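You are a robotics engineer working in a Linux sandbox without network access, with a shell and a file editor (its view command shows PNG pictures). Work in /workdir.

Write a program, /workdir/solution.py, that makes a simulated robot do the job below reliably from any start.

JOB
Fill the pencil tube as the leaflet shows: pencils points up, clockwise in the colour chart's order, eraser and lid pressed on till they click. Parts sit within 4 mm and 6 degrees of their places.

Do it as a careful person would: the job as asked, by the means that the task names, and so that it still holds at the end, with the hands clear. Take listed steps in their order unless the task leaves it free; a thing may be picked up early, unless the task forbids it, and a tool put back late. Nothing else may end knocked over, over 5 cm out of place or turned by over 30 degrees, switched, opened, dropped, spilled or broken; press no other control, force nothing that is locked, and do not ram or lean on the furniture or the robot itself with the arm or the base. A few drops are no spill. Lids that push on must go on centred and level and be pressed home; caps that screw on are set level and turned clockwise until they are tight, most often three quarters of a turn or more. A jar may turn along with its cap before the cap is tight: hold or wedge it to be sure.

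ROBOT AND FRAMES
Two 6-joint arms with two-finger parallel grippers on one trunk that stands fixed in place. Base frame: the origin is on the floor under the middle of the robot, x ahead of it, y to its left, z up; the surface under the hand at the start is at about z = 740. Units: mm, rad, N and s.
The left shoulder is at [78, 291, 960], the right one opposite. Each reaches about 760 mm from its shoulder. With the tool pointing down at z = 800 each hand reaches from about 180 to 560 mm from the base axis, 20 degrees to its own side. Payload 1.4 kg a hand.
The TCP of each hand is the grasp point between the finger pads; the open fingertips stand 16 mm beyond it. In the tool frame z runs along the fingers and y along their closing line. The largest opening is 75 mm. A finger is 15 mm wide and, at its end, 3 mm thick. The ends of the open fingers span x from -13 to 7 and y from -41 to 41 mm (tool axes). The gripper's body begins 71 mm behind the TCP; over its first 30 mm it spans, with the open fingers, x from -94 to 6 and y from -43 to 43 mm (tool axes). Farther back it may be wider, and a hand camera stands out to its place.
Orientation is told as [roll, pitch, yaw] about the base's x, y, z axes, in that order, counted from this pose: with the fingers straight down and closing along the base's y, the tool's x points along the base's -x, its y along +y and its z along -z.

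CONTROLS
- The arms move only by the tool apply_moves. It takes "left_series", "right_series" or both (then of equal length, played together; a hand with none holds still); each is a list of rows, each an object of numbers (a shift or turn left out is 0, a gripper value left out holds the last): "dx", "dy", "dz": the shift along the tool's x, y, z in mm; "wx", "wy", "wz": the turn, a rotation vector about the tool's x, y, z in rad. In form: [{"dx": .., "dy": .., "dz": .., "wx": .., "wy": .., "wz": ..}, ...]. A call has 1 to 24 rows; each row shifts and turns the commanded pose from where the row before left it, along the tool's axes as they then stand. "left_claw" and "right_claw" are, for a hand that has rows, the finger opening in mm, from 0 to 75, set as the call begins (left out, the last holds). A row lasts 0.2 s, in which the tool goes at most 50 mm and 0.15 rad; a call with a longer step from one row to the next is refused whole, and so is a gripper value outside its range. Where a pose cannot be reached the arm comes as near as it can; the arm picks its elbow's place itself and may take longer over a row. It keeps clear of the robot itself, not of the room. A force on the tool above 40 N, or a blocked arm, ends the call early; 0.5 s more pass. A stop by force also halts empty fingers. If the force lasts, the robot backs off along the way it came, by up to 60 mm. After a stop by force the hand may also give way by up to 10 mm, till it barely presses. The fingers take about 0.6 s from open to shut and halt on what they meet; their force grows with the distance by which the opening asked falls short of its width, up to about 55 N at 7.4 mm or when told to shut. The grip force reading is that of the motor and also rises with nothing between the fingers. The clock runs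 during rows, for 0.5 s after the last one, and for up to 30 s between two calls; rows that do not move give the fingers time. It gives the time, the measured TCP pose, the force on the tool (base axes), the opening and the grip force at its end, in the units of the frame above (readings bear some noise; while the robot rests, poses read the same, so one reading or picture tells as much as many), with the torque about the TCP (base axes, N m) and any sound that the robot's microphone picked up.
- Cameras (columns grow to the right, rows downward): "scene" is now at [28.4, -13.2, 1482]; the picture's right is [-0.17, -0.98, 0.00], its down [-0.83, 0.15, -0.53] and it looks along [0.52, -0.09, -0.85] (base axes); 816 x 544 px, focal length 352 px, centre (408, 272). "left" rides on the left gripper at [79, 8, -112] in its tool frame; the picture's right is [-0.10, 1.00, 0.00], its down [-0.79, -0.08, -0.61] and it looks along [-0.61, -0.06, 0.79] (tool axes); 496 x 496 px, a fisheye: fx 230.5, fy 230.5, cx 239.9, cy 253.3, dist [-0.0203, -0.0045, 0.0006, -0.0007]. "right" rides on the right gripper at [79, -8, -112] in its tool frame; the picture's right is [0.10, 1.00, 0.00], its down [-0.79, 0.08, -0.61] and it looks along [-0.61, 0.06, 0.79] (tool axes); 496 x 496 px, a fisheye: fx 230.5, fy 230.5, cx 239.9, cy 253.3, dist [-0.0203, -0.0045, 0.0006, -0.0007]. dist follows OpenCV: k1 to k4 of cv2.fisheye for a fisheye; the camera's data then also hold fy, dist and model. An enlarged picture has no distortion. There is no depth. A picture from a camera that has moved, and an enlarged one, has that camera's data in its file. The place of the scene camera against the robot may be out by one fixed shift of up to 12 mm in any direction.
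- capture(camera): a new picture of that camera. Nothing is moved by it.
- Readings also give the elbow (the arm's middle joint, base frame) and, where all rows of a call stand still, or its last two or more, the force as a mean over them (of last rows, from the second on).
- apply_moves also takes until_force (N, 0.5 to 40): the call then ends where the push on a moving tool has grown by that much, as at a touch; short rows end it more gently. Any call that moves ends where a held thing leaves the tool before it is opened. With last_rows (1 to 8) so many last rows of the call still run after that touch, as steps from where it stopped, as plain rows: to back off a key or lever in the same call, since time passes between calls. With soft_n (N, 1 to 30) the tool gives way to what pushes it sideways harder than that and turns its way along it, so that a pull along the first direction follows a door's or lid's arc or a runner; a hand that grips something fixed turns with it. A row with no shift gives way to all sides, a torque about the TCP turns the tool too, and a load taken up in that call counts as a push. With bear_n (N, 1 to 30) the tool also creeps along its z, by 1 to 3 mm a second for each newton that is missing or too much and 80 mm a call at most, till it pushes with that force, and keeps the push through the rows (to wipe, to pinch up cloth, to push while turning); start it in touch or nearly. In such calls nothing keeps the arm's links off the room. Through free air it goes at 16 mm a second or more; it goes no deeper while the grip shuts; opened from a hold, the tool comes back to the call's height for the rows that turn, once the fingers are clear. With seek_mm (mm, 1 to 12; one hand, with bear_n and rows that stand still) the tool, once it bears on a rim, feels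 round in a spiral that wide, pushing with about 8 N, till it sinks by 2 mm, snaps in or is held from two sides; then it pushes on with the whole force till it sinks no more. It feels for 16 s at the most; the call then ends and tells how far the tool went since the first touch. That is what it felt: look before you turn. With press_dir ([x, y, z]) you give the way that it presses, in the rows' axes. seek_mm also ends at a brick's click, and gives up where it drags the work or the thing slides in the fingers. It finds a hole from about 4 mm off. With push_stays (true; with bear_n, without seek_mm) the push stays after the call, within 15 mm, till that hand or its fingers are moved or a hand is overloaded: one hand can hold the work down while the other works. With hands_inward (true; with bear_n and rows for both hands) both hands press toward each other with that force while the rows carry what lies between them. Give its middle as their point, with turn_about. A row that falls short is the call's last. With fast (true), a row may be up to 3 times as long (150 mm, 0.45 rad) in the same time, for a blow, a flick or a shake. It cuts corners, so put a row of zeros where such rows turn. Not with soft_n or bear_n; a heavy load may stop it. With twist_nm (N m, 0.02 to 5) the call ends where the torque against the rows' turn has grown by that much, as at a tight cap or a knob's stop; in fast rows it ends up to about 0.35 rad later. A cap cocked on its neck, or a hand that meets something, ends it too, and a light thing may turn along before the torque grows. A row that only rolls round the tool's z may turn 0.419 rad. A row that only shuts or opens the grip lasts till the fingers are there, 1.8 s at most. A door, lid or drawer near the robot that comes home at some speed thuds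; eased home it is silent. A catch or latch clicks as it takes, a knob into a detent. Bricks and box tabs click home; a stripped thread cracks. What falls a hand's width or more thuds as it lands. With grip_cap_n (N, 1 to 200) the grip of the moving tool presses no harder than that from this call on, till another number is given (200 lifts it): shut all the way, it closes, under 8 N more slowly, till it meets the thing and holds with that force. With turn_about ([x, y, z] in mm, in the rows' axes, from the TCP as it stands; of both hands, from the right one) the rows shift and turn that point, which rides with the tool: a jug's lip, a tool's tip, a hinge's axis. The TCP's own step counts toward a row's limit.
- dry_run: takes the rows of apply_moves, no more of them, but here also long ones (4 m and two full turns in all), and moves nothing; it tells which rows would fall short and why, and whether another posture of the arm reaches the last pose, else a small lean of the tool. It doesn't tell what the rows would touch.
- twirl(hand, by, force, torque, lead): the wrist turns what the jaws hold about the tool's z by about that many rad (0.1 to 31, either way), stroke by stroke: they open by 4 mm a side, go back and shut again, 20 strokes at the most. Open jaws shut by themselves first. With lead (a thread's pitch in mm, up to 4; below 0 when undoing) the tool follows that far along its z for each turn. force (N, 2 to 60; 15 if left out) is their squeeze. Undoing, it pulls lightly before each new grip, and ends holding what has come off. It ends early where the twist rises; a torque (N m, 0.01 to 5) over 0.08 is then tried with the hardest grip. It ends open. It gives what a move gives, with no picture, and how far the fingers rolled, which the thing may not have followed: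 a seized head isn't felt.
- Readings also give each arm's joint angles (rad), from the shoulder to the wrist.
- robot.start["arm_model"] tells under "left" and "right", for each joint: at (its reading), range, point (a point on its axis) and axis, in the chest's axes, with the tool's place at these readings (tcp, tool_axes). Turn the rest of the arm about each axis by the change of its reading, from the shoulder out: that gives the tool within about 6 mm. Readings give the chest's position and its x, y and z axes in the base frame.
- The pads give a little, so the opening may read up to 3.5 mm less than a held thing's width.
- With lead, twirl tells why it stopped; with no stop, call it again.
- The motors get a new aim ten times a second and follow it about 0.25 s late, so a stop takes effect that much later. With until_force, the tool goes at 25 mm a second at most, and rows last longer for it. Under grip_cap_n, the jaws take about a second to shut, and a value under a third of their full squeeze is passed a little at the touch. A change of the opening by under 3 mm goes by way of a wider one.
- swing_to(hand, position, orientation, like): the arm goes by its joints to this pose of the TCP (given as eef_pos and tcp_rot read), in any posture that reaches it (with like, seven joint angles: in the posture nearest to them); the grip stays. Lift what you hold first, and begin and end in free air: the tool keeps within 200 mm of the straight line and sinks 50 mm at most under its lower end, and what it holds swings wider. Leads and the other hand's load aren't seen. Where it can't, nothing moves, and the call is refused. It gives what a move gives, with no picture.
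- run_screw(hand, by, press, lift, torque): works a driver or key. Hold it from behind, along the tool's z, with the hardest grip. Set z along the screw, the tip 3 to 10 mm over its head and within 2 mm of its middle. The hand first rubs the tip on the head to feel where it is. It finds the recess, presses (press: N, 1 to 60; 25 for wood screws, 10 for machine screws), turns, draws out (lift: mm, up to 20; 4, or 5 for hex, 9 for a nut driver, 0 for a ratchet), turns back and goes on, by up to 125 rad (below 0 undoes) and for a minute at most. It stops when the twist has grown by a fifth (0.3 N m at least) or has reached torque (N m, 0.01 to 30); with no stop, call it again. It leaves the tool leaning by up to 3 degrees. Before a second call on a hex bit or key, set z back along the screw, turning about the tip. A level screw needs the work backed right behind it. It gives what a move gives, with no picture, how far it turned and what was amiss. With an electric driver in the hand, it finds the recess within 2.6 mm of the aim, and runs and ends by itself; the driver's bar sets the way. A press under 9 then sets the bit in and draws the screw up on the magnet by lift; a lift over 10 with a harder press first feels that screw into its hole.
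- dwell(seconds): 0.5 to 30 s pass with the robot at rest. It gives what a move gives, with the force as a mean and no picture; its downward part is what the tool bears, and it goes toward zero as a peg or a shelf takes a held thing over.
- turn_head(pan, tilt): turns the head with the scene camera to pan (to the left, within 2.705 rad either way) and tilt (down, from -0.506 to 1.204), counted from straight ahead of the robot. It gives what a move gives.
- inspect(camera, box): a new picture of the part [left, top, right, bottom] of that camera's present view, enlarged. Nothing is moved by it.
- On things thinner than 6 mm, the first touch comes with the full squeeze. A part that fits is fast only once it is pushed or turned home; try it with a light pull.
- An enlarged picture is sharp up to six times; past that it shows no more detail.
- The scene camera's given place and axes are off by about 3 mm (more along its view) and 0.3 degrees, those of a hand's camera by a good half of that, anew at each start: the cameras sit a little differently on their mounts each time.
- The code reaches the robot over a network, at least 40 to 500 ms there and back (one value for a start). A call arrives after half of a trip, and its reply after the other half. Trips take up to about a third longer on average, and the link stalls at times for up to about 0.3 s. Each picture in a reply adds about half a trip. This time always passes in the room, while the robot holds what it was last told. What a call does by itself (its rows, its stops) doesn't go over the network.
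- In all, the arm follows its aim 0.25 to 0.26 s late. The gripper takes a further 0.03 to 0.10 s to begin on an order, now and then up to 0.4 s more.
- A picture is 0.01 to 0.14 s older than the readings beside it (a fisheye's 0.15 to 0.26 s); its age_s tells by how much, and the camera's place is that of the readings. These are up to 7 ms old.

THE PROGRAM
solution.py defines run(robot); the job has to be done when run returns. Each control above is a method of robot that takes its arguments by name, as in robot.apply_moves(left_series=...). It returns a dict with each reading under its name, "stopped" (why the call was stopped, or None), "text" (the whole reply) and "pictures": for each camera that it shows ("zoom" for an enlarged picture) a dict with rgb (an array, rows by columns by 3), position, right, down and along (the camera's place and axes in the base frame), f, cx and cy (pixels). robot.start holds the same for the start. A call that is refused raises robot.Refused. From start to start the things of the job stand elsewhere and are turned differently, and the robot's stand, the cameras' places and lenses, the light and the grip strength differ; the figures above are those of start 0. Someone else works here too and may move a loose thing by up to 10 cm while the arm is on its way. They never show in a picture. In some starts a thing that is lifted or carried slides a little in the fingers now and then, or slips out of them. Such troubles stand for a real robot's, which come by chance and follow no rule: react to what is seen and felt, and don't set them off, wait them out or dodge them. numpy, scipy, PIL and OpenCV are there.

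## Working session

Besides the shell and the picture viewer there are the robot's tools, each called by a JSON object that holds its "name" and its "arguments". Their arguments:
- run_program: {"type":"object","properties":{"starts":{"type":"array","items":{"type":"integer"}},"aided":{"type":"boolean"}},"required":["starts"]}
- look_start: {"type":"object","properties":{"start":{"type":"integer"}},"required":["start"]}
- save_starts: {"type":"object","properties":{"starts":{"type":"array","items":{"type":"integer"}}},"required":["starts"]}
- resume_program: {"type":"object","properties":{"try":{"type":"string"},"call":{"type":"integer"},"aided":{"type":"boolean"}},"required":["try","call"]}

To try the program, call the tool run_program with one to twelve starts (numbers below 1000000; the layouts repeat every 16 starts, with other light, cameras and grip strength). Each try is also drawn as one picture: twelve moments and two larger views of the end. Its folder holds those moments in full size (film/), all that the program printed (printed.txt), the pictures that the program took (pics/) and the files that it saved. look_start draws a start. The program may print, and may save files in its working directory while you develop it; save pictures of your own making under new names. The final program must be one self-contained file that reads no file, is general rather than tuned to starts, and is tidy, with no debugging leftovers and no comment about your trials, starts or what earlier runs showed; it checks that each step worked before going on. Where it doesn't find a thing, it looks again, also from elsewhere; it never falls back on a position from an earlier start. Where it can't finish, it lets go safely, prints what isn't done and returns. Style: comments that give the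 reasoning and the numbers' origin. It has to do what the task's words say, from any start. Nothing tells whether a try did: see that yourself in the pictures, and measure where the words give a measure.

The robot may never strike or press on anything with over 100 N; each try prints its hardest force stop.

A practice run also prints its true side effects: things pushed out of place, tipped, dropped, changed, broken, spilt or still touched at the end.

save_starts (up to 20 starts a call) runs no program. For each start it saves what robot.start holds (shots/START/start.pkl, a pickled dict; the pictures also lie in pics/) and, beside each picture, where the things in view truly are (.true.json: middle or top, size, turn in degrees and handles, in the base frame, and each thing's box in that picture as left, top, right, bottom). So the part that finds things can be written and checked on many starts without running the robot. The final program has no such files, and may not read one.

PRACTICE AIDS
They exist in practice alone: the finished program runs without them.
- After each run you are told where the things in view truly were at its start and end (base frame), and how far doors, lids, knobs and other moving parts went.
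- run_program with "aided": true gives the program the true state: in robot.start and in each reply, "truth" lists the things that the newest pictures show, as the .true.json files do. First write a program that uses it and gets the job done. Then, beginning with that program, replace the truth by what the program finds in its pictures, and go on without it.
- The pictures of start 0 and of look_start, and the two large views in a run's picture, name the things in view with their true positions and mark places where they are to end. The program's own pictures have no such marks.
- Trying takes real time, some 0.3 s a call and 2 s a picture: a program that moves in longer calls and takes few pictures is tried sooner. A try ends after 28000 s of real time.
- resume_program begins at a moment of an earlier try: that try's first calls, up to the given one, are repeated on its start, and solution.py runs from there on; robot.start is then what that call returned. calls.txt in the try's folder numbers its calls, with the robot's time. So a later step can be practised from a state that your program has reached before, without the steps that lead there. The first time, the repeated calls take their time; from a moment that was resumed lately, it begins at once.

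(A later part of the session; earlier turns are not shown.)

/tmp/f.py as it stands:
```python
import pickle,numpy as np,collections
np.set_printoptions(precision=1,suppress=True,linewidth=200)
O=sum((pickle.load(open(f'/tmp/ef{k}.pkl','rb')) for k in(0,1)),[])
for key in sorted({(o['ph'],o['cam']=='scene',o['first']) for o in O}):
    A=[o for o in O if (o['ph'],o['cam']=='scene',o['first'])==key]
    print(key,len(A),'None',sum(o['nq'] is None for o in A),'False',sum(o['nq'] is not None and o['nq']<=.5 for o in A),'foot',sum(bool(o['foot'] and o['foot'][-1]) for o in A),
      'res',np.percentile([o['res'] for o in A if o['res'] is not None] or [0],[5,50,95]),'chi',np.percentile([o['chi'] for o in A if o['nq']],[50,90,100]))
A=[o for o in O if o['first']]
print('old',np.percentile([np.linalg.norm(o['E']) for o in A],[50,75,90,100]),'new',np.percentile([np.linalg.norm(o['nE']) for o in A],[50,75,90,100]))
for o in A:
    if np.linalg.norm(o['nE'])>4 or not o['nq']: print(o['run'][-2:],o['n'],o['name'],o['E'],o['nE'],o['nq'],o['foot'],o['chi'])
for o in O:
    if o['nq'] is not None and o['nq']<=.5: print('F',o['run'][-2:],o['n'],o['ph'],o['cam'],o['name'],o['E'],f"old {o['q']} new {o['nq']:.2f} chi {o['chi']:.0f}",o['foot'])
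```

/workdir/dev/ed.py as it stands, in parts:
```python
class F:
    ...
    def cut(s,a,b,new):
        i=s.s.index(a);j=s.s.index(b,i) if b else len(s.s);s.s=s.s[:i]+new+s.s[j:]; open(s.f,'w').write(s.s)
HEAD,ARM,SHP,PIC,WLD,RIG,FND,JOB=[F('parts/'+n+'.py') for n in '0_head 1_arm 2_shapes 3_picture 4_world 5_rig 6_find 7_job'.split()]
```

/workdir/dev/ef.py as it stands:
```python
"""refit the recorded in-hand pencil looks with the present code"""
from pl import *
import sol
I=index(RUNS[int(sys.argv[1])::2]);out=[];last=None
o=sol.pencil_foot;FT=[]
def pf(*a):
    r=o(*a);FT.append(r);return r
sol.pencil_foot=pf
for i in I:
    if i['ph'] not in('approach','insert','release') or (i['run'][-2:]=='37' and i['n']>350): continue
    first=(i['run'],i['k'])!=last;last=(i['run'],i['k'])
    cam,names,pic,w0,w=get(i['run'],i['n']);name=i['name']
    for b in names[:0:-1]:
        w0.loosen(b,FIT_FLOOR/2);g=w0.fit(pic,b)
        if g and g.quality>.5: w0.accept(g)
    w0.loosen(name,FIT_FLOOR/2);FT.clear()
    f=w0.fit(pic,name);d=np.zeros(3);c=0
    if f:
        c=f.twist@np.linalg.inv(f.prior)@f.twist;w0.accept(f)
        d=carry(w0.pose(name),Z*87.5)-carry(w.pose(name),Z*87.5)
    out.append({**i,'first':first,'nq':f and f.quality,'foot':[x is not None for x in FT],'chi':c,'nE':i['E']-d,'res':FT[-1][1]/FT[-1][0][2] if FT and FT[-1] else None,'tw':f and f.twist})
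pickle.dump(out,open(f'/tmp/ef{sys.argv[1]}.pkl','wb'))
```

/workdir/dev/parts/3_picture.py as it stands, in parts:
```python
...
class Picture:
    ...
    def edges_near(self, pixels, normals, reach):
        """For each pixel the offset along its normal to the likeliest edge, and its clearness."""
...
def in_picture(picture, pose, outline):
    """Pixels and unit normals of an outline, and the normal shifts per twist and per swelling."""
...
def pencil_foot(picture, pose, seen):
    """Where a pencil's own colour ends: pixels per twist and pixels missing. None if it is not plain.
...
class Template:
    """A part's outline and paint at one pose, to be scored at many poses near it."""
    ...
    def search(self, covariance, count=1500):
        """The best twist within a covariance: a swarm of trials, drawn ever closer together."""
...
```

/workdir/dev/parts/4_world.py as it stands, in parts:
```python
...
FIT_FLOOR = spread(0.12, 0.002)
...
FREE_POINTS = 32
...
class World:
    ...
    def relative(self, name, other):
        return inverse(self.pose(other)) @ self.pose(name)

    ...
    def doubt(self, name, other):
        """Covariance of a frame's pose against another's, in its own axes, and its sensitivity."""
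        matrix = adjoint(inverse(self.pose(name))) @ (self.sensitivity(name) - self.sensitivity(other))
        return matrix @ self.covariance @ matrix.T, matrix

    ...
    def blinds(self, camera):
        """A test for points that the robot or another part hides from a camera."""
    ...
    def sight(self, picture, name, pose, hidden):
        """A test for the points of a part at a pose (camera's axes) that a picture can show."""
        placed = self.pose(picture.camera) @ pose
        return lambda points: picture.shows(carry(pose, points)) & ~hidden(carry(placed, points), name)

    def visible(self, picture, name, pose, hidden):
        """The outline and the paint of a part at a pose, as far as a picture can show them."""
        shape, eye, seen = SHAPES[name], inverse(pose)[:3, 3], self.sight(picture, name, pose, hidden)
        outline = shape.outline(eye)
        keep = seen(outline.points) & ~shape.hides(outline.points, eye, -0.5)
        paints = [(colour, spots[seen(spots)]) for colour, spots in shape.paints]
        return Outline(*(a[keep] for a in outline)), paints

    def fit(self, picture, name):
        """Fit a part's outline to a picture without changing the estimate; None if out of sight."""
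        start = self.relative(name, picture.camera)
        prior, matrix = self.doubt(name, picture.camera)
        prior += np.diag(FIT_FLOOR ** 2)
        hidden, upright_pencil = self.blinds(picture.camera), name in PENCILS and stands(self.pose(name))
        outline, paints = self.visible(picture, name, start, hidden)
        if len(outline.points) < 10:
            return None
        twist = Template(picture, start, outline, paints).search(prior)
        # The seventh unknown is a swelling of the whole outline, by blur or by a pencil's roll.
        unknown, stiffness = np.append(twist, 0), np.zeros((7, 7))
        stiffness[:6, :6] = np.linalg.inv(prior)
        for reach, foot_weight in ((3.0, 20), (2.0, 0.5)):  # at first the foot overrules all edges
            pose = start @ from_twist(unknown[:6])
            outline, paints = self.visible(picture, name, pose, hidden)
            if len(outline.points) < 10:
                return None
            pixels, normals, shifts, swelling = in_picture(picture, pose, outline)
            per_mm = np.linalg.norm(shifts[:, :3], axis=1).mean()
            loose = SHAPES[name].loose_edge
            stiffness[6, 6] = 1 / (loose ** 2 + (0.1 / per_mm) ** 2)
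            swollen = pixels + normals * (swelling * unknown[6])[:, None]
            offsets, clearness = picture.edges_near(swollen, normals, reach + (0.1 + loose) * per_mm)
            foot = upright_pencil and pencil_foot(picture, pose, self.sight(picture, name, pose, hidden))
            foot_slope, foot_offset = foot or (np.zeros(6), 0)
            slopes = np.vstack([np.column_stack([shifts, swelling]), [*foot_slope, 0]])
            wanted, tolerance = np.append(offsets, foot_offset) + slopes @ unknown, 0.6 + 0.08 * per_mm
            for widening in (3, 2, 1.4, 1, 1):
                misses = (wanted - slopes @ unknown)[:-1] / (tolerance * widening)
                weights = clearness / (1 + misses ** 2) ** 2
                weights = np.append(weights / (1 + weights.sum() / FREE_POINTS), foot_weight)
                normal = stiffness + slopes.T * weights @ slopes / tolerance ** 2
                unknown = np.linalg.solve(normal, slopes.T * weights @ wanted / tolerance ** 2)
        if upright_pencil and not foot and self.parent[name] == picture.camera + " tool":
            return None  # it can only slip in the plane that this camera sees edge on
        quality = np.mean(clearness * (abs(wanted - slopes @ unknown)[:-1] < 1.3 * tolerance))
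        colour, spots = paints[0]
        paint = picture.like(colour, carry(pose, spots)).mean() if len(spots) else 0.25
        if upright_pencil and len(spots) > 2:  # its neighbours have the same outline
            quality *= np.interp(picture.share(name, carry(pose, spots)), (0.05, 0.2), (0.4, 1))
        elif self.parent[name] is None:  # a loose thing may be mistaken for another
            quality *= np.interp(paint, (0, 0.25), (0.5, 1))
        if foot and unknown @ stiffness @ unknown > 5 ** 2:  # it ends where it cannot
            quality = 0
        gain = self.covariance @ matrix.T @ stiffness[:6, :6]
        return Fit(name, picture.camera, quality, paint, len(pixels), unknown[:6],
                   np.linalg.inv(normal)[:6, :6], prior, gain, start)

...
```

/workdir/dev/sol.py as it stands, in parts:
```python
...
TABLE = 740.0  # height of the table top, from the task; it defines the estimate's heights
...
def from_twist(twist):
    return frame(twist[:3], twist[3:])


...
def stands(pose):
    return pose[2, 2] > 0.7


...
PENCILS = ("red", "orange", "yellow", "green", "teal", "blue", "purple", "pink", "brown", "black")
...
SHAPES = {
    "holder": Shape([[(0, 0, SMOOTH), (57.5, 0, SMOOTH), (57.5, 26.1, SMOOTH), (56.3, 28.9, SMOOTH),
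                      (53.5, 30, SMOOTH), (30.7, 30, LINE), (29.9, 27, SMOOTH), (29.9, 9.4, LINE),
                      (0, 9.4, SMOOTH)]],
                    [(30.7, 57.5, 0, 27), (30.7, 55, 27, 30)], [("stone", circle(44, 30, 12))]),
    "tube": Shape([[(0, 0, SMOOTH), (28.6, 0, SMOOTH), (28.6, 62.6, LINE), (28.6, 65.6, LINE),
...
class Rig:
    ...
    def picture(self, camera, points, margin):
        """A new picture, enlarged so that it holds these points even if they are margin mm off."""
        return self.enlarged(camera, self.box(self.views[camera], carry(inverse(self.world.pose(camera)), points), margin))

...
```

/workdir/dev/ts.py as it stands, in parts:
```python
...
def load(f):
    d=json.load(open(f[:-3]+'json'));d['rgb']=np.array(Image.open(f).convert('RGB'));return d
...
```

```bash
cd /workdir/dev; cat h.py; cat wrapper.py; cat mock.py
```

```text
"""dev harness"""
import sys,os,time,pickle,json,traceback,zlib
sys.path.insert(0,'/workdir/dev')
import sol
from sol import *
from t1 import draw
NAMES={'round stone holder':'holder','short card tube':'tube','ten-hole insert':'insert','round cap eraser':'eraser','tall clear lid':'lid',**{c+' drawing pencil':c for c in PENCILS}}
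np.set_printoptions(precision=1,suppress=True,linewidth=220)
LIGHT=False
class Spy:
    def __init__(s,robot,n=0): s.r=robot;s.n=n;s.start=robot.start;s.Refused=robot.Refused;s.truth={};s.wall={}
    def __getattr__(s,k):
        if k.startswith('__'): raise AttributeError(k)
        def call(**a):
            t=time.time();r=getattr(s.r,k)(**a);s.wall[k]=s.wall.get(k,0)+np.array([time.time()-t,1]);s.n+=1;s.last=r
            for p in r.get('pictures',{}).values(): s.data=p
            if r.get('heard'): log(f'{s.n} HEARD',r['heard'],k)
            if r.get('stopped'): log(f'{s.n} STOPPED',r['stopped'])
            for t in r.get('truth') or []: s.truth[NAMES.get(t['name'],t['name'])]={**t,'n':s.n}
            return r
        return call
def log(*a): print(*a,file=LOG)
def install(robot,n=0):
    global LOG,SPY
    LOG=open('log.txt','w',buffering=1);os.makedirs('L',exist_ok=True);SPY=spy=Spy(robot,n)
    def wrap_(cls,name,f):
        o=getattr(cls,name);setattr(cls,name,lambda s,*a,**k:f(o,s,*a,**k))
    Q={}
    def fit(o,s,pic,name):
        f=o(s,pic,name);Q[name]=f;Q['pic']=pic;return f
    wrap_(World,'fit',fit)
    def enl(o,s,cam,box):
        p=o(s,cam,box);Q['w']=LIGHT or pickle.dumps(s.world);return p
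    wrap_(Rig,'enlarged',enl)
    def save(s,cam,names):
        if LIGHT: return
        d=dict(spy.data);d['rgb']=cv2.imencode('.jpg',d['rgb'][:,:,::-1],[1,97])[1]
        open(f'L/{spy.n:04d}.pkl','wb').write(zlib.compress(pickle.dumps((cam,names,d,s.views[cam].wood,Q['w'],pickle.dumps(s.world))),1))
    def look(o,s,cam,names,*a,**k):
        t=time.process_time();r=o(s,cam,names,*a,**k);save(s,cam,names);w=s.world
        x=' '.join(f"{n}:"+(f"q{Q[n].quality:.2f}/{Q[n].count} d{np.linalg.norm(Q[n].twist[:3]):.1f}" if Q.get(n) else 'hid') for n in names[:4])
        n=names[0];b=PARTS[n].base if n!='holder' else None;e=''
        if w.knows(n) and w.parent[n] is not None and w.knows(b):
            T=w.relative(n,b);e=f'| {T[:3,3]} lean {(T[:2,2]*1e3).astype(int)} sd {np.sqrt(np.diag(w.doubt(n,b)[0])[:3])}'
        t=spy.truth.get(n)
        if t and w.knows(n) and t.get('n')==spy.n: e+=f' T{(np.array(t["centre"])-carry(w.pose(n),Z*SHAPES[n].height/2)).round().astype(int)}'
        log(f'{spy.n} LOOK {cam} f{spy.data["f"]:.0f} {x} {e}');return r
    wrap_(Rig,'look',look)
    def conf(o,s,name,g):
        r=o(s,name,g);cam=g.camera;poses=g.poses;save(s.rig,cam,[name]);log(f'{spy.n} CONFIRM {name} {r} g{g.score:.2f}',s.world.pose(name)[:3,3] if r else poses[0][:3,3]);return r
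    wrap_(Finder,'confirm',conf)
    def extra():
        r=spy.last;return (f" STOP {r['stopped']}" if r.get('stopped') else '')+''.join(f' [{k}: {v}]' for k,v in r.items() if not k.startswith(('left_','right_','chest','head','left joints','right joints')) and k not in('heard','stopped','text','time','pictures','truth'))
    def steer(o,s,arm,goal,point,allowed,stride,push=None):
        m=s.miss(arm,goal,point);f=lambda v,d=1:' '.join(f'{x:.{d}f}' for x in v)
        Q['push']=push
        try: o(s,arm,goal,point,allowed,stride,push)
        finally:
            Q['push']=None
            m2=s.miss(arm,goal,point)
            log(f'{spy.n}  s{arm.side[0]} {allowed[0]} {f(m[:3])} > {f(m2[:3])} r {f(m2[3:]*1e3,0)}',*([f"F {f(arm.force,0)} push {push:.0f} z {(s.world.relative(arm.holds,PARTS[arm.holds].base) if arm.holds else s.tool(arm))[2,3]:.1f}"] if push is not None else []),extra())
    wrap_(Rig,'steer',steer)
    def travel(o,s,arm,goal,**k):
        try: return o(s,arm,goal,**k)
        finally: log(f'{spy.n} TRAVEL {arm.side} t={spy.last.get("time")} to {s.tool(arm)[:3,3]} room {room_left(goal):.2f} w{arm.width:.1f}',extra())
    wrap_(Rig,'travel',travel)
    def claw(o,s,arm,*a,**k):
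        o(s,arm,*a,**k);log(f'{spy.n} CLAW {arm.side} {a} w{arm.width} grip {spy.last[arm.side+"_gripper_force"]} F{arm.force}',extra())
    wrap_(Rig,'claw',claw)
    for nm in('fit','take','approach','insert','sink','release','hand_over','recover','set_down'):
        def f(o,s,*a,nm=nm,**k):
            ck(s);log(f'{spy.n} == {nm}',*[x for x in a if isinstance(x,(str,float,int))]);return o(s,*a,**k)
        if hasattr(Job,nm): wrap_(Job,nm,f)
    JL=open('joints.jsonl','w',buffering=1)
    def play(o,s,arm,aims,*a,**k):
        q0,a0,n0=arm.q.copy(),arm.aim.copy(),spy.n;r=o(s,arm,aims,*a,**k);f=sys._getframe(3).f_code.co_name
        print(json.dumps(dict(n=spy.n,side=arm.side,by=f,holds=arm.holds,ok=r,rows=len(aims),push=None if Q.get('push') is None else float(Q['push']),**{k:np.round(v,5).tolist() for k,v in dict(q0=q0,a0=a0,q1=arm.q,a1=arm.aim,F=arm.force,up=arm.slack[1],dn=arm.slack[-1]).items()})),file=JL);return r
    wrap_(Rig,'play',play)
    sol.print=lambda *a:(log(spy.n,'PRINT',*a),print(spy.n,*a))
    return spy
def ck(job):
    if LIGHT: return
    r=job.rig.robot;job.rig.robot=None
    V={k:(v.rgb,dict(v.__dict__)) for k,v in job.rig.views.items()}
    for v in job.rig.views.values(): v.rgb=None
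    open(f'L/ck{SPY.n:04d}.pkl','wb').write(zlib.compress(pickle.dumps(job),1));job.rig.robot=r
    for k,v in job.rig.views.items(): v.rgb=V[k][0]
def restore(robot,run,n):
    spy=install(robot,n);job=pickle.loads(zlib.decompress(open(f'/workdir/runs/{run}/L/ck{n:04d}.pkl','rb').read()));job.rig.robot=spy;return job
import sys
sys.path.insert(0,'/workdir/dev')
import h
from h import *
def run(robot):
    t0=time.time()
    try: sol.run(install(robot))
    except Exception: log(traceback.format_exc(limit=-3));print('CRASH')
    log('wall',time.time()-t0,h.SPY.wall,'cpu',time.process_time())
"""offline stand-in: ideal kinematics + friction, fits from the truth. usage: mock.py starts.. [-e event]"""
import sys,os,glob,json,pickle,time,traceback
sys.path.insert(0,'/workdir/dev')
import h,sol
from h import *
rng=np.random.default_rng(1)
def truths(s):
    T={}
    for k in range(s%16,48,16):
        for f in glob.glob(f'/workdir/shots/{k}/pics/*true.json'):
            for t in json.load(open(f))['things']: T.setdefault(NAMES.get(t['name'],t['name']),t)
    T.update({k:v for k,v in json.load(open('/workdir/dev/extra.json')).get(str(s%16),{}).items() if k not in T})
    P={}
    for n,t in T.items():
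        if n in PENCILS:
            a=np.radians(t['yaw']+90);ax=np.array([np.cos(a),np.sin(a),0]);P[n]=along(np.array(t['centre'])+Z*.4-87.5*ax,ax,np.cross(Z,ax))
        elif n in SHAPES: P[n]=frame([*t['centre'][:2],t['foot_top_z'][0]],Z*np.radians(t['yaw']))
    return P
class Mock:
    class Refused(Exception): pass
    def __init__(s,n,events=()):
        s.start=pickle.load(open(f'/workdir/shots/{n}/start.pkl','rb'));s.arms={k:Arm(k,s.start) for k in('left','right')}
        s.views={k:Picture(k,v) for k,v in s.start['pictures'].items()};s.w=World(s.arms,s.views);s.t=0;s.events=list(events);s.gap={};s.n=0
        P=truths(n);s.missing=[k for k in SHAPES if k not in P]
        for k,p in P.items(): s.w.attach(k,None,p,np.zeros(6))
        s.snapped=set();s.grip={k:None for k in s.arms}
    def put(s,n,parent,pose): s.w.attach(n,parent,pose,np.zeros(6))
    def apply_moves(s,**k):
        r={'stopped':None,'text':''};w=s.w;s.n+=1
        for side,arm in s.arms.items():
            rows=k.get(side+'_series')
            if not rows: continue
            assert 1<=len(rows)<=24
            c=k.get(side+'_claw');other=s.arms['left' if side=='right' else 'right']
            if c is not None:
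                assert 0<=c<=75
                if c>0:
                    arm.width=c;n=s.grip[side];s.grip[side]=arm.holds=None
                    if n and s.grip[other.side]!=n:
                        b=PARTS[n].base;T=w.relative(n,b);m=min(HOLES,key=lambda x:np.hypot(*(x-T[:3,3])[:2])) if n in PENCILS else Z*PARTS[n].mouth
                        if np.hypot(*(T[:3,3]-m)[:2])<3 and T[2,3]<m[2]: s.put(n,b,w.pose(b)@frame([*m[:2],PARTS[n].seat],Z*bearing(T[:,0])))
                        else: p=w.pose(n);p=shifted(p,Z*(TABLE-carry(p,SHAPES[n].skin)[:,2].min()));s.put(n,None,p);log('MOCK set down',n,p[:3,3],p[:3,2])
                elif not s.grip[side]:
                    arm.width=0.;pad=carry(w.pose(side+' tool'),PAD)
                    for n in PARTS:
                        p=carry(inverse(w.pose(n)),pad) if w.knows(n) else [99]*3
                        if np.hypot(*p[:2])<11 and 0<p[2]<SHAPES[n].height and not(n=='tube' and p[2]>80):
                            arm.width=PARTS[n].width-.5;s.grip[side]=arm.holds=n;other.holds=None if other.holds==n else other.holds;s.put(n,side+' tool',w.pose(n))
            cmd=chain(arm.aim)[-1]
            for row in rows:
                tw=np.array([row.get(x,0) for x in('dx','dy','dz','wx','wy','wz')]);assert np.linalg.norm(tw[:3])<=50 and np.linalg.norm(tw[3:])<=.15,tw
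                cmd=cmd@from_twist(tw);a=joints_for(cmd);s.t+=.2
                if a is None or room_left(a)<0 or arm.trunk_gap(a)<0: r['row out of reach']=1;arm.aim=arm.q.copy();break
                arm.aim=a;F=FRICTION+.0007*rng.standard_normal(6);arm.q=np.where(abs(a-arm.q)>FRICTION+1e-4,a-np.sign(a-arm.q)*F,arm.q)
                if len(rows)>6:
                    pad=carry(w.pose(side+' tool'),PAD)
                    g=w.clearance(arm,arm.q,w.obstacles(arm,[other.holds]))
                    if g<8: s.gap[s.n]=min(s.gap.get(s.n,99),round(float(g)))
            n=arm.holds
            if n and PARTS[n].press and n not in s.snapped and w.knows(PARTS[n].base):
                T=w.relative(n,PARTS[n].base)
                if np.hypot(*T[:2,3])<3 and T[2,3]<PARTS[n].seat+.8: r['heard']='snap';s.snapped.add(n)
            for e in list(s.events):
                if e(s,arm,r): s.events.remove(e)
        for side,arm in s.arms.items():
            T=w.pose(side+' tool')@frame(turn=-Y*np.pi)
            r.update({side+'_eef_pos':T[:3,3].tolist(),side+'_tcp_rot':[np.arctan2(T[2,1],T[2,2]),-np.arcsin(T[2,0]),np.arctan2(T[1,0],T[0,0])],side+'_width':arm.width,side+'_joint angles':[0]*7,side+'_force':[0,0,0],side+'_gripper_force':0})
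        r['time']=round(s.t,1);return r
    def swing_to(s,hand,position,orientation,like):
        arm=s.arms[hand];T=np.eye(4);T[:3,:3]=Rotation.from_euler('xyz',orientation).as_matrix();T[:3,3]=position
        a=joints_for(inverse(arm.shoulder)@T@frame(turn=Y*np.pi));assert abs(a-arm.aim).max()<.05,(a,arm.aim);arm.aim=a;return s.apply_moves()
    def data(s,camera,T,**k):
        d=dict(s.start['pictures'][camera]);d.update(position=T[:3,3],right=T[:3,0],down=T[:3,1],along=T[:3,2],**k);return d
    def capture(s,camera): return {'pictures':{camera:s.data(camera,s.w.pose(camera))}}
    def inspect(s,camera,box):
        v=s.views[camera];l,t,r,b=box;assert r>l and b>t and l>=0 and t>=0 and r<=v.size[0] and b<=v.size[1],box
        if v.fisheye is not None: raise_=max(np.hypot(x-v.centre[0],y-v.centre[1]) for x in(l,r) for y in(t,b))>250;assert not raise_,box
        k=min(v.size[0]/(r-l),v.size[1]/(b-t));c=np.array([l+r,t+b])/2
        if v.fisheye is None: return {'pictures':{'zoom':s.data(camera,s.w.pose(camera),f=v.focal*k,cx=(v.centre[0]-c[0])*k+v.size[0]/2,cy=(v.centre[1]-c[1])*k+v.size[1]/2)}}
        u=(np.array([[x,y] for x in(l,r) for y in(t,b)])-v.centre)/v.focal;a=np.linalg.norm(u,axis=1,keepdims=True)+1e-9;u=u*np.tan(a*(1+.022*a*a))/a
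        f=496/np.ptp(u,axis=0).max();m=(u.max(0)+u.min(0))/2
        return {'pictures':{'zoom':s.data(camera,s.w.pose(camera),f=f,cx=248-f*m[0],cy=248-f*m[1],model=None)}}
def fit(s,pic,name):
    start=s.relative(name,pic.camera);prior,m=s.doubt(name,pic.camera);prior+=np.diag(FIT_FLOOR**2)
    o,_=s.visible(pic,name,start,s.blinds(pic.camera))
    if len(o.points)<10: return None
    true=M.w.relative(name,pic.camera);tw=twist_of(inverse(start)@true)
    if name!='insert': tw=twist_of(inverse(start)@true@frame(turn=-Z*bearing((inverse(start)@true)[:,0])))
    else: a=bearing((inverse(start)@true)[:,0]);tw=twist_of(inverse(start)@true@frame(turn=-Z*round(a/.62832)*.62832))
    _,_,S,_=in_picture(pic,start,o);N=S.T@S/(0.6+.08*np.linalg.norm(S[:,:3],axis=1).mean())**2*.5;C=np.linalg.inv(np.linalg.inv(prior)+N);est=C@N@tw
    ok=est@np.linalg.solve(prior,est)<25
    return Fit(name,pic.camera,.8 if ok else .3,.8,len(S),est,C,prior,s.covariance@m.T@np.linalg.inv(prior),start)
def find(s,names,pictures,fresh=None):
    list(pictures)
    for n in names:
        s.world.forget(n)
        if M.w.knows(n) and M.w.parent[n] is None: s.world.attach(n,None,M.w.pose(n),spread(3,.004));s.rig.look('scene',[n])
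    return all(s.world.knows(n) for n in names)
def moved(name,d):
    def e(s,arm,r):
        if np.linalg.norm(s.w.pose(arm.side+' tool')[:3,3]-s.w.pose(name)[:3,3])<(260 if name=='holder' else 200) and (name=='holder')==bool(arm.holds):
            s.put(name,None,shifted(s.w.pose(name),np.array(d)));log('MOCK moved',name);return 1
    return e
def drop(name,place,yaw,lying=True,after=6):
    c=[0]
    def e(s,arm,r):
        c[0]+=arm.holds==name
        if c[0]>after:
            ax=np.array([np.cos(yaw),np.sin(yaw),0]);s.put(name,None,along(np.array([*place,TABLE+SHAPES[name].radius]),ax,np.cross(Z,ax)) if lying else frame([*place,TABLE]))
            s.grip[arm.side]=arm.holds=None;arm.width=0.;r['stopped']='left the tool';arm.aim=arm.q.copy();log('MOCK dropped',name);return 1
    return e
def like(o):
    def f(s,c,p):
        if c!='wood': return o(s,c,p)
        p=carry(s.pose,p);ok=(p[:,0]>300)&(p[:,0]<730)
        for n in M.w.parts:
            if not M.w.parent[n]: ok&=np.linalg.norm(p[:,None,:2]-carry(M.w.pose(n),SHAPES[n].skin)[::4,:2],axis=2).min(1)>(30 if n in PENCILS else 10)
        return ok*1.
    return f
Picture.like=like(Picture.like)
if __name__=='__main__':
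    a=sys.argv[1:];ev=a[a.index('-e')+1] if '-e' in a else '';only=a[a.index('-p')+1].split(',') if '-p' in a else None
    n=int(a[0]);d=f'/workdir/mock/{n}';os.makedirs(d,exist_ok=True);os.chdir(d)
    World.fit=fit;Finder.find=find;h.LIGHT=True
    if only: 
        o=Job.persist;Job.persist=lambda s,k:o(s,k) if k in only or k not in PENCILS else True
    M=Mock(n,eval('['+ev+']'));t=time.time()
    try: sol.run(install(M))
    except Exception: print(traceback.format_exc(limit=-3))
    print('start',n,'calls',h.SPY.n,'t',round(time.time()-t),'missing',M.missing,'gaps',sorted(M.gap.items(),key=lambda x:x[1])[:4])
```

```bash
cd /workdir/dev; cat ed.py; cat > /tmp/e.py <<'EOF'
from ed import *
WLD.cut('    def fit(self, picture, name):','        quality = np.mean(clearness','''    def fit(self, picture, name):
        """Fit a part's outline to a picture without changing the estimate; None if out of sight."""
        start = self.relative(name, picture.camera)
        prior, matrix = self.doubt(name, picture.camera)
        prior += np.diag(FIT_FLOOR ** 2)
        hidden, upright_pencil = self.blinds(picture.camera), name in PENCILS and stands(self.pose(name))
        outline, paints = self.visible(picture, name, start, hidden)
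        if len(outline.points) < 10:
            return None
        twist = Template(picture, start, outline, paints).search(prior)
        pose, foot = start @ from_twist(twist), None
        own_load = self.parent[name] == picture.camera + " tool"
        # From the head, a foot that is down among the other pencils is too easily mistaken.
        if upright_pencil and (own_load or self.pose(name)[2, 3] > TABLE + 200):
            foot = pencil_foot(picture, pose, self.sight(picture, name, pose, hidden))
        if upright_pencil and own_load and not foot:
            return None  # it can only slip in the plane that this camera sees edge on
        foot_slope, foot_offset = foot or (np.zeros(6), 0)
        # The seventh unknown is a swelling of the whole outline, by blur or by a pencil's roll.
        unknown, stiffness = np.append(twist, 0), np.zeros((7, 7))
        stiffness[:6, :6] = np.linalg.inv(prior)
        for reach, foot_weight in ((3.0, 20), (2.0, 0.5)):  # at first the foot overrules all edges
            pose = start @ from_twist(unknown[:6])
            outline, paints = self.visible(picture, name, pose, hidden)
            if len(outline.points) < 10:
                return None
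            pixels, normals, shifts, swelling = in_picture(picture, pose, outline)
            per_mm = np.linalg.norm(shifts[:, :3], axis=1).mean()
            loose, tolerance = SHAPES[name].loose_edge, 0.6 + 0.08 * per_mm
            stiffness[6, 6] = 1 / (loose ** 2 + (0.1 / per_mm) ** 2)
            swollen = pixels + normals * (swelling * unknown[6])[:, None]
            offsets, clearness = picture.edges_near(swollen, normals, reach + (0.1 + loose) * per_mm)
            slopes = np.vstack([np.column_stack([shifts, swelling]), [*foot_slope, 0]])
            wanted = np.append(offsets + slopes[:-1] @ unknown, foot_offset + foot_slope @ twist)
            for widening in (3, 2, 1.4, 1, 1):
                misses = (wanted - slopes @ unknown)[:-1] / (tolerance * widening)
                weights = clearness / (1 + misses ** 2) ** 2
                weights = np.append(weights / (1 + weights.sum() / FREE_POINTS), foot_weight)
                normal = stiffness + slopes.T * weights @ slopes / tolerance ** 2
                unknown = np.linalg.solve(normal, slopes.T * weights @ wanted / tolerance ** 2)
''')
EOF
PYTHONPATH=. python /tmp/e.py; sed -n 185,245p parts/4_world.py | tail -22; ./build.sh; export OMP_NUM_THREADS=1; python ef.py 0 & python ef.py 1; wait; python /tmp/f.py
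```

```text
class F:
    def __init__(s,f): s.f='/workdir/dev/'+f; s.s=open(s.f).read()
    def sub(s,a,b,n=1):
        assert s.s.count(a)==n or (n==0 and a in s.s),(s.s.count(a),a); s.s=s.s.replace(a,b); open(s.f,'w').write(s.s)
    def cut(s,a,b,new):
        i=s.s.index(a);j=s.s.index(b,i) if b else len(s.s);s.s=s.s[:i]+new+s.s[j:]; open(s.f,'w').write(s.s)
HEAD,ARM,SHP,PIC,WLD,RIG,FND,JOB=[F('parts/'+n+'.py') for n in '0_head 1_arm 2_shapes 3_picture 4_world 5_rig 6_find 7_job'.split()]
            pixels, normals, shifts, swelling = in_picture(picture, pose, outline)
            per_mm = np.linalg.norm(shifts[:, :3], axis=1).mean()
            loose, tolerance = SHAPES[name].loose_edge, 0.6 + 0.08 * per_mm
            stiffness[6, 6] = 1 / (loose ** 2 + (0.1 / per_mm) ** 2)
            swollen = pixels + normals * (swelling * unknown[6])[:, None]
            offsets, clearness = picture.edges_near(swollen, normals, reach + (0.1 + loose) * per_mm)
            slopes = np.vstack([np.column_stack([shifts, swelling]), [*foot_slope, 0]])
            wanted = np.append(offsets + slopes[:-1] @ unknown, foot_offset + foot_slope @ twist)
            for widening in (3, 2, 1.4, 1, 1):
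                misses = (wanted - slopes @ unknown)[:-1] / (tolerance * widening)
                weights = clearness / (1 + misses ** 2) ** 2
                weights = np.append(weights / (1 + weights.sum() / FREE_POINTS), foot_weight)
                normal = stiffness + slopes.T * weights @ slopes / tolerance ** 2
                unknown = np.linalg.solve(normal, slopes.T * weights @ wanted / tolerance ** 2)
        quality = np.mean(clearness * (abs(wanted - slopes @ unknown)[:-1] < 1.3 * tolerance))
        colour, spots = paints[0]
        paint = picture.like(colour, carry(pose, spots)).mean() if len(spots) else 0.25
        if upright_pencil and len(spots) > 2:  # its neighbours have the same outline
            quality *= np.interp(picture.share(name, carry(pose, spots)), (0.05, 0.2), (0.4, 1))
        elif self.parent[name] is None:  # a loose thing may be mistaken for another
            quality *= np.interp(paint, (0, 0.25), (0.5, 1))
        if foot and unknown @ stiffness @ unknown > 5 ** 2:  # it ends where it cannot
('approach', False, False) 117 None 62 False 6 foot 55 res [-8.5 -0.4  0.6] chi [ 0.7  1.7 16.7]
('approach', False, True) 117 None 2 False 0 foot 115 res [-12.8   0.3   2.1] chi [0.2 0.7 3.7]
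('approach', True, False) 121 None 0 False 5 foot 117 res [-1.3  0.2  1.2] chi [ 0.5  3.1 22.7]
('insert', False, False) 117 None 64 False 0 foot 53 res [-1.  -0.3  1.3] chi [ 0.2  1.  10.6]
('insert', True, False) 117 None 0 False 4 foot 0 res [0. 0. 0.] chi [ 0.3  3.9 19.3]
('release', False, False) 112 None 13 False 2 foot 0 res [0. 0. 0.] chi [0.4 1.5 4.8]
('release', True, False) 112 None 1 False 2 foot 0 res [0. 0. 0.] chi [ 0.5  3.3 13. ]
old [ 2.2  3.   4.3 11.7] new [2.4 3.  3.7 9.8]
35 782 brown [-3.  0.  1.] [-4.  -0.9  1.1] 0.8557897806167603 [True] 0.025727070911910573
38 828 black [-2. -3.  1.] [-2. -3.  1.] None [False] 0
44 240 red [-1. -2.  4.] [-1.3 -2.3  4.1] 0.9252188801765442 [True] 1.0132682965250521
44 322 orange [-2. -2.  3.] [-3.4 -4.2  8.2] 0.8386814594268799 [True] 3.686589675372863
49 224 red [ 1. -2.  2.] [ 0.6 -2.6  3.3] 0.9227578043937683 [True] 0.3355514340436199
42 203 red [-4.  1.  1.] [-2.2  3.5  2.1] 0.9060153961181641 [True] 0.09985838564984527
42 920 black [1. 0. 2.] [1. 0. 2.] None [False] 0
46 569 blue [-1. -1.  0.] [-2.4 -2.5  3.9] 0.9656990766525269 [True] 1.1827841251611926
48 183 red [-3. -2.  1.] [-3.4 -2.5  1.1] 0.909468948841095 [True] 0.29767470020267983
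48 674 pink [-1. -3.  4.] [-0.8 -2.9  4.1] 0.8042402863502502 [True] 1.025614639107745
52 285 orange [-5. -7. -8.] [-0.2  0.4 -4.1] 0.9373955726623535 [True] 2.230605490867642
F 38 516 release right teal [0. 1. 3.] old 0.88 new 0.35 chi 0 []
F 41 669 release left teal [ 0.  0. -1.] old 0 new 0.44 chi 0 []
F 44 806 approach scene pink [-6. -5.  2.] old 0.38 new 0.00 chi 28 [True]
F 44 818 insert scene pink [-6. -6.  3.] old 0.38 new 0.39 chi 11 []
F 44 852 release scene pink [-11. -13.  12.] old 0.53 new 0.50 chi 0 []
F 44 893 approach right brown [ 0. -2.  2.] old 0.62 new 0.00 chi 41 [True]
F 47 263 approach right red [-1. -1. -1.] old 0.74 new 0.00 chi 28 [True]
F 47 729 approach right pink [ 0. -1. -2.] old 0.84 new 0.00 chi 73 [True]
F 49 797 approach scene brown [-6.  4.  1.] old 0.79 new 0.00 chi 34 [True]
F 49 810 insert scene brown [-6. -5. -1.] old 0.71 new 0.28 chi 6 []
F 49 846 release scene brown [-18. -13.  -7.] old 0.4 new 0.40 chi 13 []
F 39 261 approach right orange [-5. -3.  1.] old 0.79 new 0.00 chi 70 [True]
F 39 878 insert scene black [-9. -4.  1.] old 0.6 new 0.23 chi 4 []
F 42 213 approach right red [-3. -3.  0.] old 0.84 new 0.00 chi 40 [True]
F 42 221 insert scene red [-2. -3. -4.] old 0.71 new 0.27 chi 9 []
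F 48 753 approach right brown [-2. -2.  0.] old 0.65 new 0.00 chi 26 [True]
F 52 255 approach scene orange [-6. -1. -6.] old 0.59 new 0.00 chi 28 [True]
F 52 286 approach scene orange [ -3.   1. -12.] old 0.86 new 0.00 chi 53 [True]
F 52 890 approach scene black [-2. -6. -1.] old 0.38 new 0.39 chi 21 [True]
```

```bash
cd /workdir/runs; seg(){ awk -v a=$2 -v b=$3 '$1+0>=a && $1+0<=b' $1/log.txt | cut -c1-175; }; seg 023_start44 795 855; python - <<'EOF'
import pickle
O=sum((pickle.load(open(f'/tmp/ef{k}.pkl','rb')) for k in(0,1)),[])
for o in O:
    if o['ph']=='release' and (o['run'][-2:],o['name']) in(('44','pink'),('49','brown'),('39','black'),('52','black')): print(o['run'],o['n'],o['cam'],o['nq'],o['E'])
EOF
```

```text
795 LOOK right f391 pink:q0.91/57 d1.2 | [ 15.4 143.6 241.1] lean [-133 -771] sd [1.9 1.6 1.4] T[ 5  2 -1]
796  sr 2.2 1.6 -0.3 3.3 > 0.7 0.7 -0.8 r -8 2 -4 
797 CLAW right (0, 20) w6.6 grip 44.6 F[-2.5  0.   0.3] 
798 CLAW left (30,) w29.8 grip 0.0 F[ 0.1 -0.7 -2.8] 
799  sl 8.0 -14.3 17.1 10.6 > -1.5 1.0 -1.1 r -6 12 -17 
800  sl 8.0 -7.9 9.0 4.7 > -0.4 0.9 -0.6 r -6 14 -27 
801  sl 8.0 -8.3 10.0 4.2 > -0.9 0.5 -2.0 r 3 9 -10 
802 TRAVEL left t=1063.4 to [ 237.6  535.2 1052.5] room 0.74 w29.8 
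803 == approach 0.7384669633917057
804 TRAVEL right t=1068.2 to [ 492.7 -180.6 1106.3] room 0.48 w6.6 
805 LOOK right f266 pink:q0.72/52 d12.4 | [  3.8 -13.9 199.8] lean [-47 -36] sd [2.4 2.8 2. ] T[ 0 -2  0]
806 LOOK scene f1998 pink:q0.38/32 d10.5 insert:q0.84/40 d0.1 tube:q0.92/116 d0.1 | [  3.8 -13.8 199.7] lean [-47 -36] sd [2.4 2.8 2. ] T[ 0 -2  0]
807  sr 1.5 -7.9 -6.6 -7.7 > -1.3 -0.4 1.6 r -12 2 -80 
808  sr 2.5 -0.4 0.1 -19.3 > 1.2 3.6 1.2 r 3 -3 -2 
809  sr 2.5 -0.1 1.0 -19.0 > 0.0 1.0 0.1 r 1 -4 6 
810  sr 2.5 -0.1 1.3 -19.0 > -1.0 0.6 -1.1 r -3 -1 11 
811  sr 2.5 -0.6 1.6 -19.5 > 0.3 3.9 3.0 r 8 -3 -10 
812  sr 2.5 -0.3 5.5 -16.5 > -0.2 0.9 1.1 r -5 -3 -25 
813 LOOK right f896 pink:q0.76/24 d0.4 insert:q0.76/41 d2.1 tube:q0.88/104 d0.5 | [ -7.6 -19.2  92.2] lean [11 -4] sd [0.6 1.  1.3] T[ 2 -2  1]
814  sr 1.5 1.3 2.1 -5.4 > -2.1 0.4 -4.0 r -2 2 -49 
815  sr 1.5 -2.1 0.4 -4.0 > -1.8 -1.0 -3.3 r -5 -0 -44 
816  sr 1.5 -1.8 -1.0 -3.3 > -0.3 -0.4 0.7 r -5 -4 -45 
816 == insert 0.7384669633917057
817 LOOK right f933 pink:q0.83/24 d0.4 insert:q0.82/37 d1.2 tube:q0.87/101 d0.4 | [ -3.9 -17.5  86.6] lean [ 5 -4] sd [0.6 1.1 1.4] T[ 0 -3  1]
818 LOOK scene f1998 pink:q0.38/47 d4.6 insert:q0.73/42 d0.1 tube:q0.90/111 d0.0 | [ -3.9 -17.5  86.5] lean [ 5 -4] sd [0.6 1.1 1.4] T[ 0 -3  1]
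819  sr 0.6 -1.7 -0.7 -4.2 > -0.3 -0.9 0.6 r -2 -1 -48 
820  sr 0.6 -0.3 -0.9 0.6 > -0.1 0.4 0.7 r -1 -5 -38 
820 == sink 0.7384669633917057
821  sr 0.6 -0.1 0.5 -4.0 > -0.9 -0.3 -3.9 r -3 1 -35 F 6 0 2 push 0 z 81.6 
822  sr 0.6 -0.9 -0.3 -2.0 > -0.1 -0.1 0.5 r -1 -4 -35 F -5 -2 3 push 2 z 79.1 
823  sr 0.6 -0.2 -0.1 -4.0 > -1.2 0.6 -4.7 r -1 -2 -33 F 1 -1 4 push 0 z 79.7 
824  sr 0.6 -1.2 0.6 -2.0 > -0.7 0.3 -1.1 r -1 -4 -33 F -5 -1 4 push 2 z 78.8 
825  sr 0.6 -0.8 0.3 -2.0 > -0.9 0.3 -2.1 r -1 -4 -33 F -6 -1 2 push 2 z 78.9 
826 LOOK right f921 pink:q0.99/18 d0.6 insert:q0.76/32 d1.6 tube:q0.85/102 d0.7 | [ -3.2 -18.4  79.9] lean [ 3 -3] sd [1.2 2.2 1.6] T[ 0 -3  2]
828  sr 2.0 -3.1 0.1 4.2 > 1.1 1.4 -1.8 r -5 -4 -28 
829 LOOK right f861 pink:q0.80/24 d1.4 insert:q0.69/42 d1.1 tube:q0.81/106 d0.7 | [ -7.  -18.   85.7] lean [-2 -9] sd [0.7 1.2 1.6] T[-1 -3  1]
830 LOOK scene f2005 pink:q0.27/46 d7.0 insert:q0.77/38 d0.1 tube:q0.93/109 d0.2 | [ -7.  -18.   85.6] lean [-3 -9] sd [0.7 1.2 1.6] T[-2 -3  1]
831  sr 0.6 1.1 0.7 -3.3 > 0.7 0.0 -1.4 r -4 7 -59 
832  sr 0.6 0.7 0.0 -1.4 > 1.4 -0.2 2.1 r -2 -0 -61 
833  sr 0.6 1.4 -0.2 2.1 > 1.0 -0.2 1.1 r -2 2 -62 
834  sr 0.6 1.0 -0.2 1.1 > 0.2 0.3 1.0 r -1 5 -63 
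834 == sink 0.7384669633917057
835  sr 0.6 0.2 0.3 -4.0 > -0.5 -0.2 -2.8 r -1 5 -65 F -3 -0 0 push 0 z 80.1 
836  sr 0.6 -0.5 -0.2 -2.0 > -0.1 0.2 0.1 r 0 -0 -64 F 0 0 0 push 0 z 78.0 
837  sr 0.6 -0.1 0.2 -3.4 > 0.5 0.4 0.4 r 3 -3 -76 F -4 0 -0 push 0 z 74.1 
838  sr 0.6 0.4 0.4 -6.1 > 2.2 -0.3 1.8 r -1 -9 -70 F 2 0 2 push 0 z 66.2 
839  sr 0.6 2.0 -0.2 -9.0 > 1.8 0.5 2.2 r 3 -1 -76 F 3 0 2 push 0 z 55.0 
840 LOOK right f1087 pink:q0.99/15 d0.7 insert:q0.80/31 d1.3 tube:q0.84/102 d0.4 | [ -8.1 -17.4  54.9] lean [6 2] sd [1.3 2.3 1.7] T[ 0 -5  2]
841  sr 0.6 2.2 0.4 -4.9 > 0.0 -0.6 -2.8 r 4 -3 -78 F -1 -0 2 push 0 z 52.9 
842  sr 0.6 0.0 -0.6 -3.2 > 0.3 -0.4 -1.9 r 6 -2 -82 F -2 1 1 push 0 z 51.6 
843  sr 0.6 0.3 -0.4 -2.1 > 0.1 0.0 -2.0 r 8 -1 -86 F -1 0 1 push 0 z 51.5 
844  sr 0.6 0.1 0.0 -2.0 > 1.3 0.8 3.8 r 11 -14 -85 F -2 1 2 push 2 z 45.7 
844 == release
846 CLAW right (19,) w18.4 grip 0.0 F[-2.2 -0.3  0.1] 
847  sr 8.0 -7.5 -8.4 22.0 > -2.4 1.4 -3.6 r 1 6 -1 
848  sr 8.0 -9.9 -7.0 18.4 > -1.0 -0.9 -0.2 r 1 1 -4 
849 LOOK right f399 pink:q0.76/50 d3.1 insert:q0.54/33 d1.6 | [ -5.3 -18.3   6.9] lean [ 7 -5] sd [0.5 0.7 1.4] T[-1 -6  7]
850 TRAVEL right t=1116.5 to [ 239.5 -542.3 1051.9] room 0.74 w18.4 
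852 LOOK scene f2005 pink:q0.53/44 d3.3 insert:q0.81/29 d1.0 | [ -3.7 -17.5   4. ] lean [34  8] sd [0.5 0.5 0.7] T[ -5 -10  10]
852 == fit brown
853 LOOK scene f2005 brown:q0.82/80 d0.5  T[6 3 0]
853 == take brown 19
855 TRAVEL left t=1126.2 to [426.7 -18.7 859.3] room 0.95 w18.7 
023_start44 849 right 0.8549965620040894 [-7. -9.  9.]
023_start44 852 scene 0.4974523186683655 [-11. -13.  12.]
023_start49 843 right 0.519953727722168 [-17. -13.  -7.]
023_start49 846 scene 0.3973851799964905 [-18. -13.  -7.]
023_start39 902 right 0.6035058498382568 [-81. -37. -42.]
023_start39 905 scene 0.9660176 [-82. -40. -41.]
023_start52 919 right 0.5739969611167908 [ 0. -9. 12.]
023_start52 922 scene 0.5728695392608643 [ 0. -9. 12.]
```

```bash
cd /workdir/runs; seg(){ awk -v a=$2 -v b=$3 '$1+0>=a && $1+0<=b' $1/log.txt | cut -c1-175; }; for s in 35 37 38 39 41 42 44 46 47 48 49 52; do echo $s $(grep -c '== sink' 023_start$s/log.txt) $(grep PRINT 023_start$s/log.txt | cut -c1-70 | head -4 | tr '\n' ';'); done; grep -h 'LOOK scene' 023_start*/log.txt | awk '{split($5,a,":"); if (a[1]~/tube|insert|eraser|lid/) {q=substr(a[2],2,4); if (a[2]=="hid") h[a[1]]++; else {n[a[1]]++; if (q+0<=0.5) f[a[1]]++}}} END{for(k in n) print k,n[k],f[k],h[k]}'
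```

```text
35 16 35 PRINT tube: the right camera does not show the tube where it was;950 PRINT The pencil tube is filled and closed.;
37 12 415 PRINT green: the right hand was held up;831 PRINT black: the insert is not where it was;846 PRINT black: the insert is not where it was;865 PRINT black: the insert is not where it was;
38 16 928 PRINT The pencil tube is filled and closed.;
39 19 450 PRINT teal: the left hand was held up;1006 PRINT The pencil tube is filled and closed.;
41 23 895 PRINT pink: the right arm was stopped: stopped in row 14 (right ha;1230 PRINT lid: the left arm was stopped: stopped in row 3 (left hand);1296 PRINT lid: the left arm was stopped: stopped in row 3 (left hand);1314 PRINT lid: the left hand was held up;
42 20 241 PRINT red: the right hand was held up;543 PRINT teal: the insert is not where it was;1008 PRINT The pencil tube is filled and closed.;
44 23 1054 PRINT The pencil tube is filled and closed.;
46 15 934 PRINT The pencil tube is filled and closed.;
47 15 65 PRINT tube: the tube has slid in the fingers;954 PRINT The pencil tube is filled and closed.;
48 16 912 PRINT The pencil tube is filled and closed.;
49 23 32 PRINT tube: the right camera does not show the tube where it was;966 PRINT lid: the right hand was held up;1028 PRINT lid: the right arm was stopped: stopped in row 4 (right han;1125 PRINT lid: the lid does not go home on the tube;
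52 22 275 PRINT orange: the right hand was held up;688 PRINT purple: the insert is not where it was;1029 PRINT lid: the right arm was stopped: stopped in row 3 (right han;1075 PRINT lid: the right hand was held up;
eraser 25  16
insert 37  
lid 112 11 10
tube 41 3 
```

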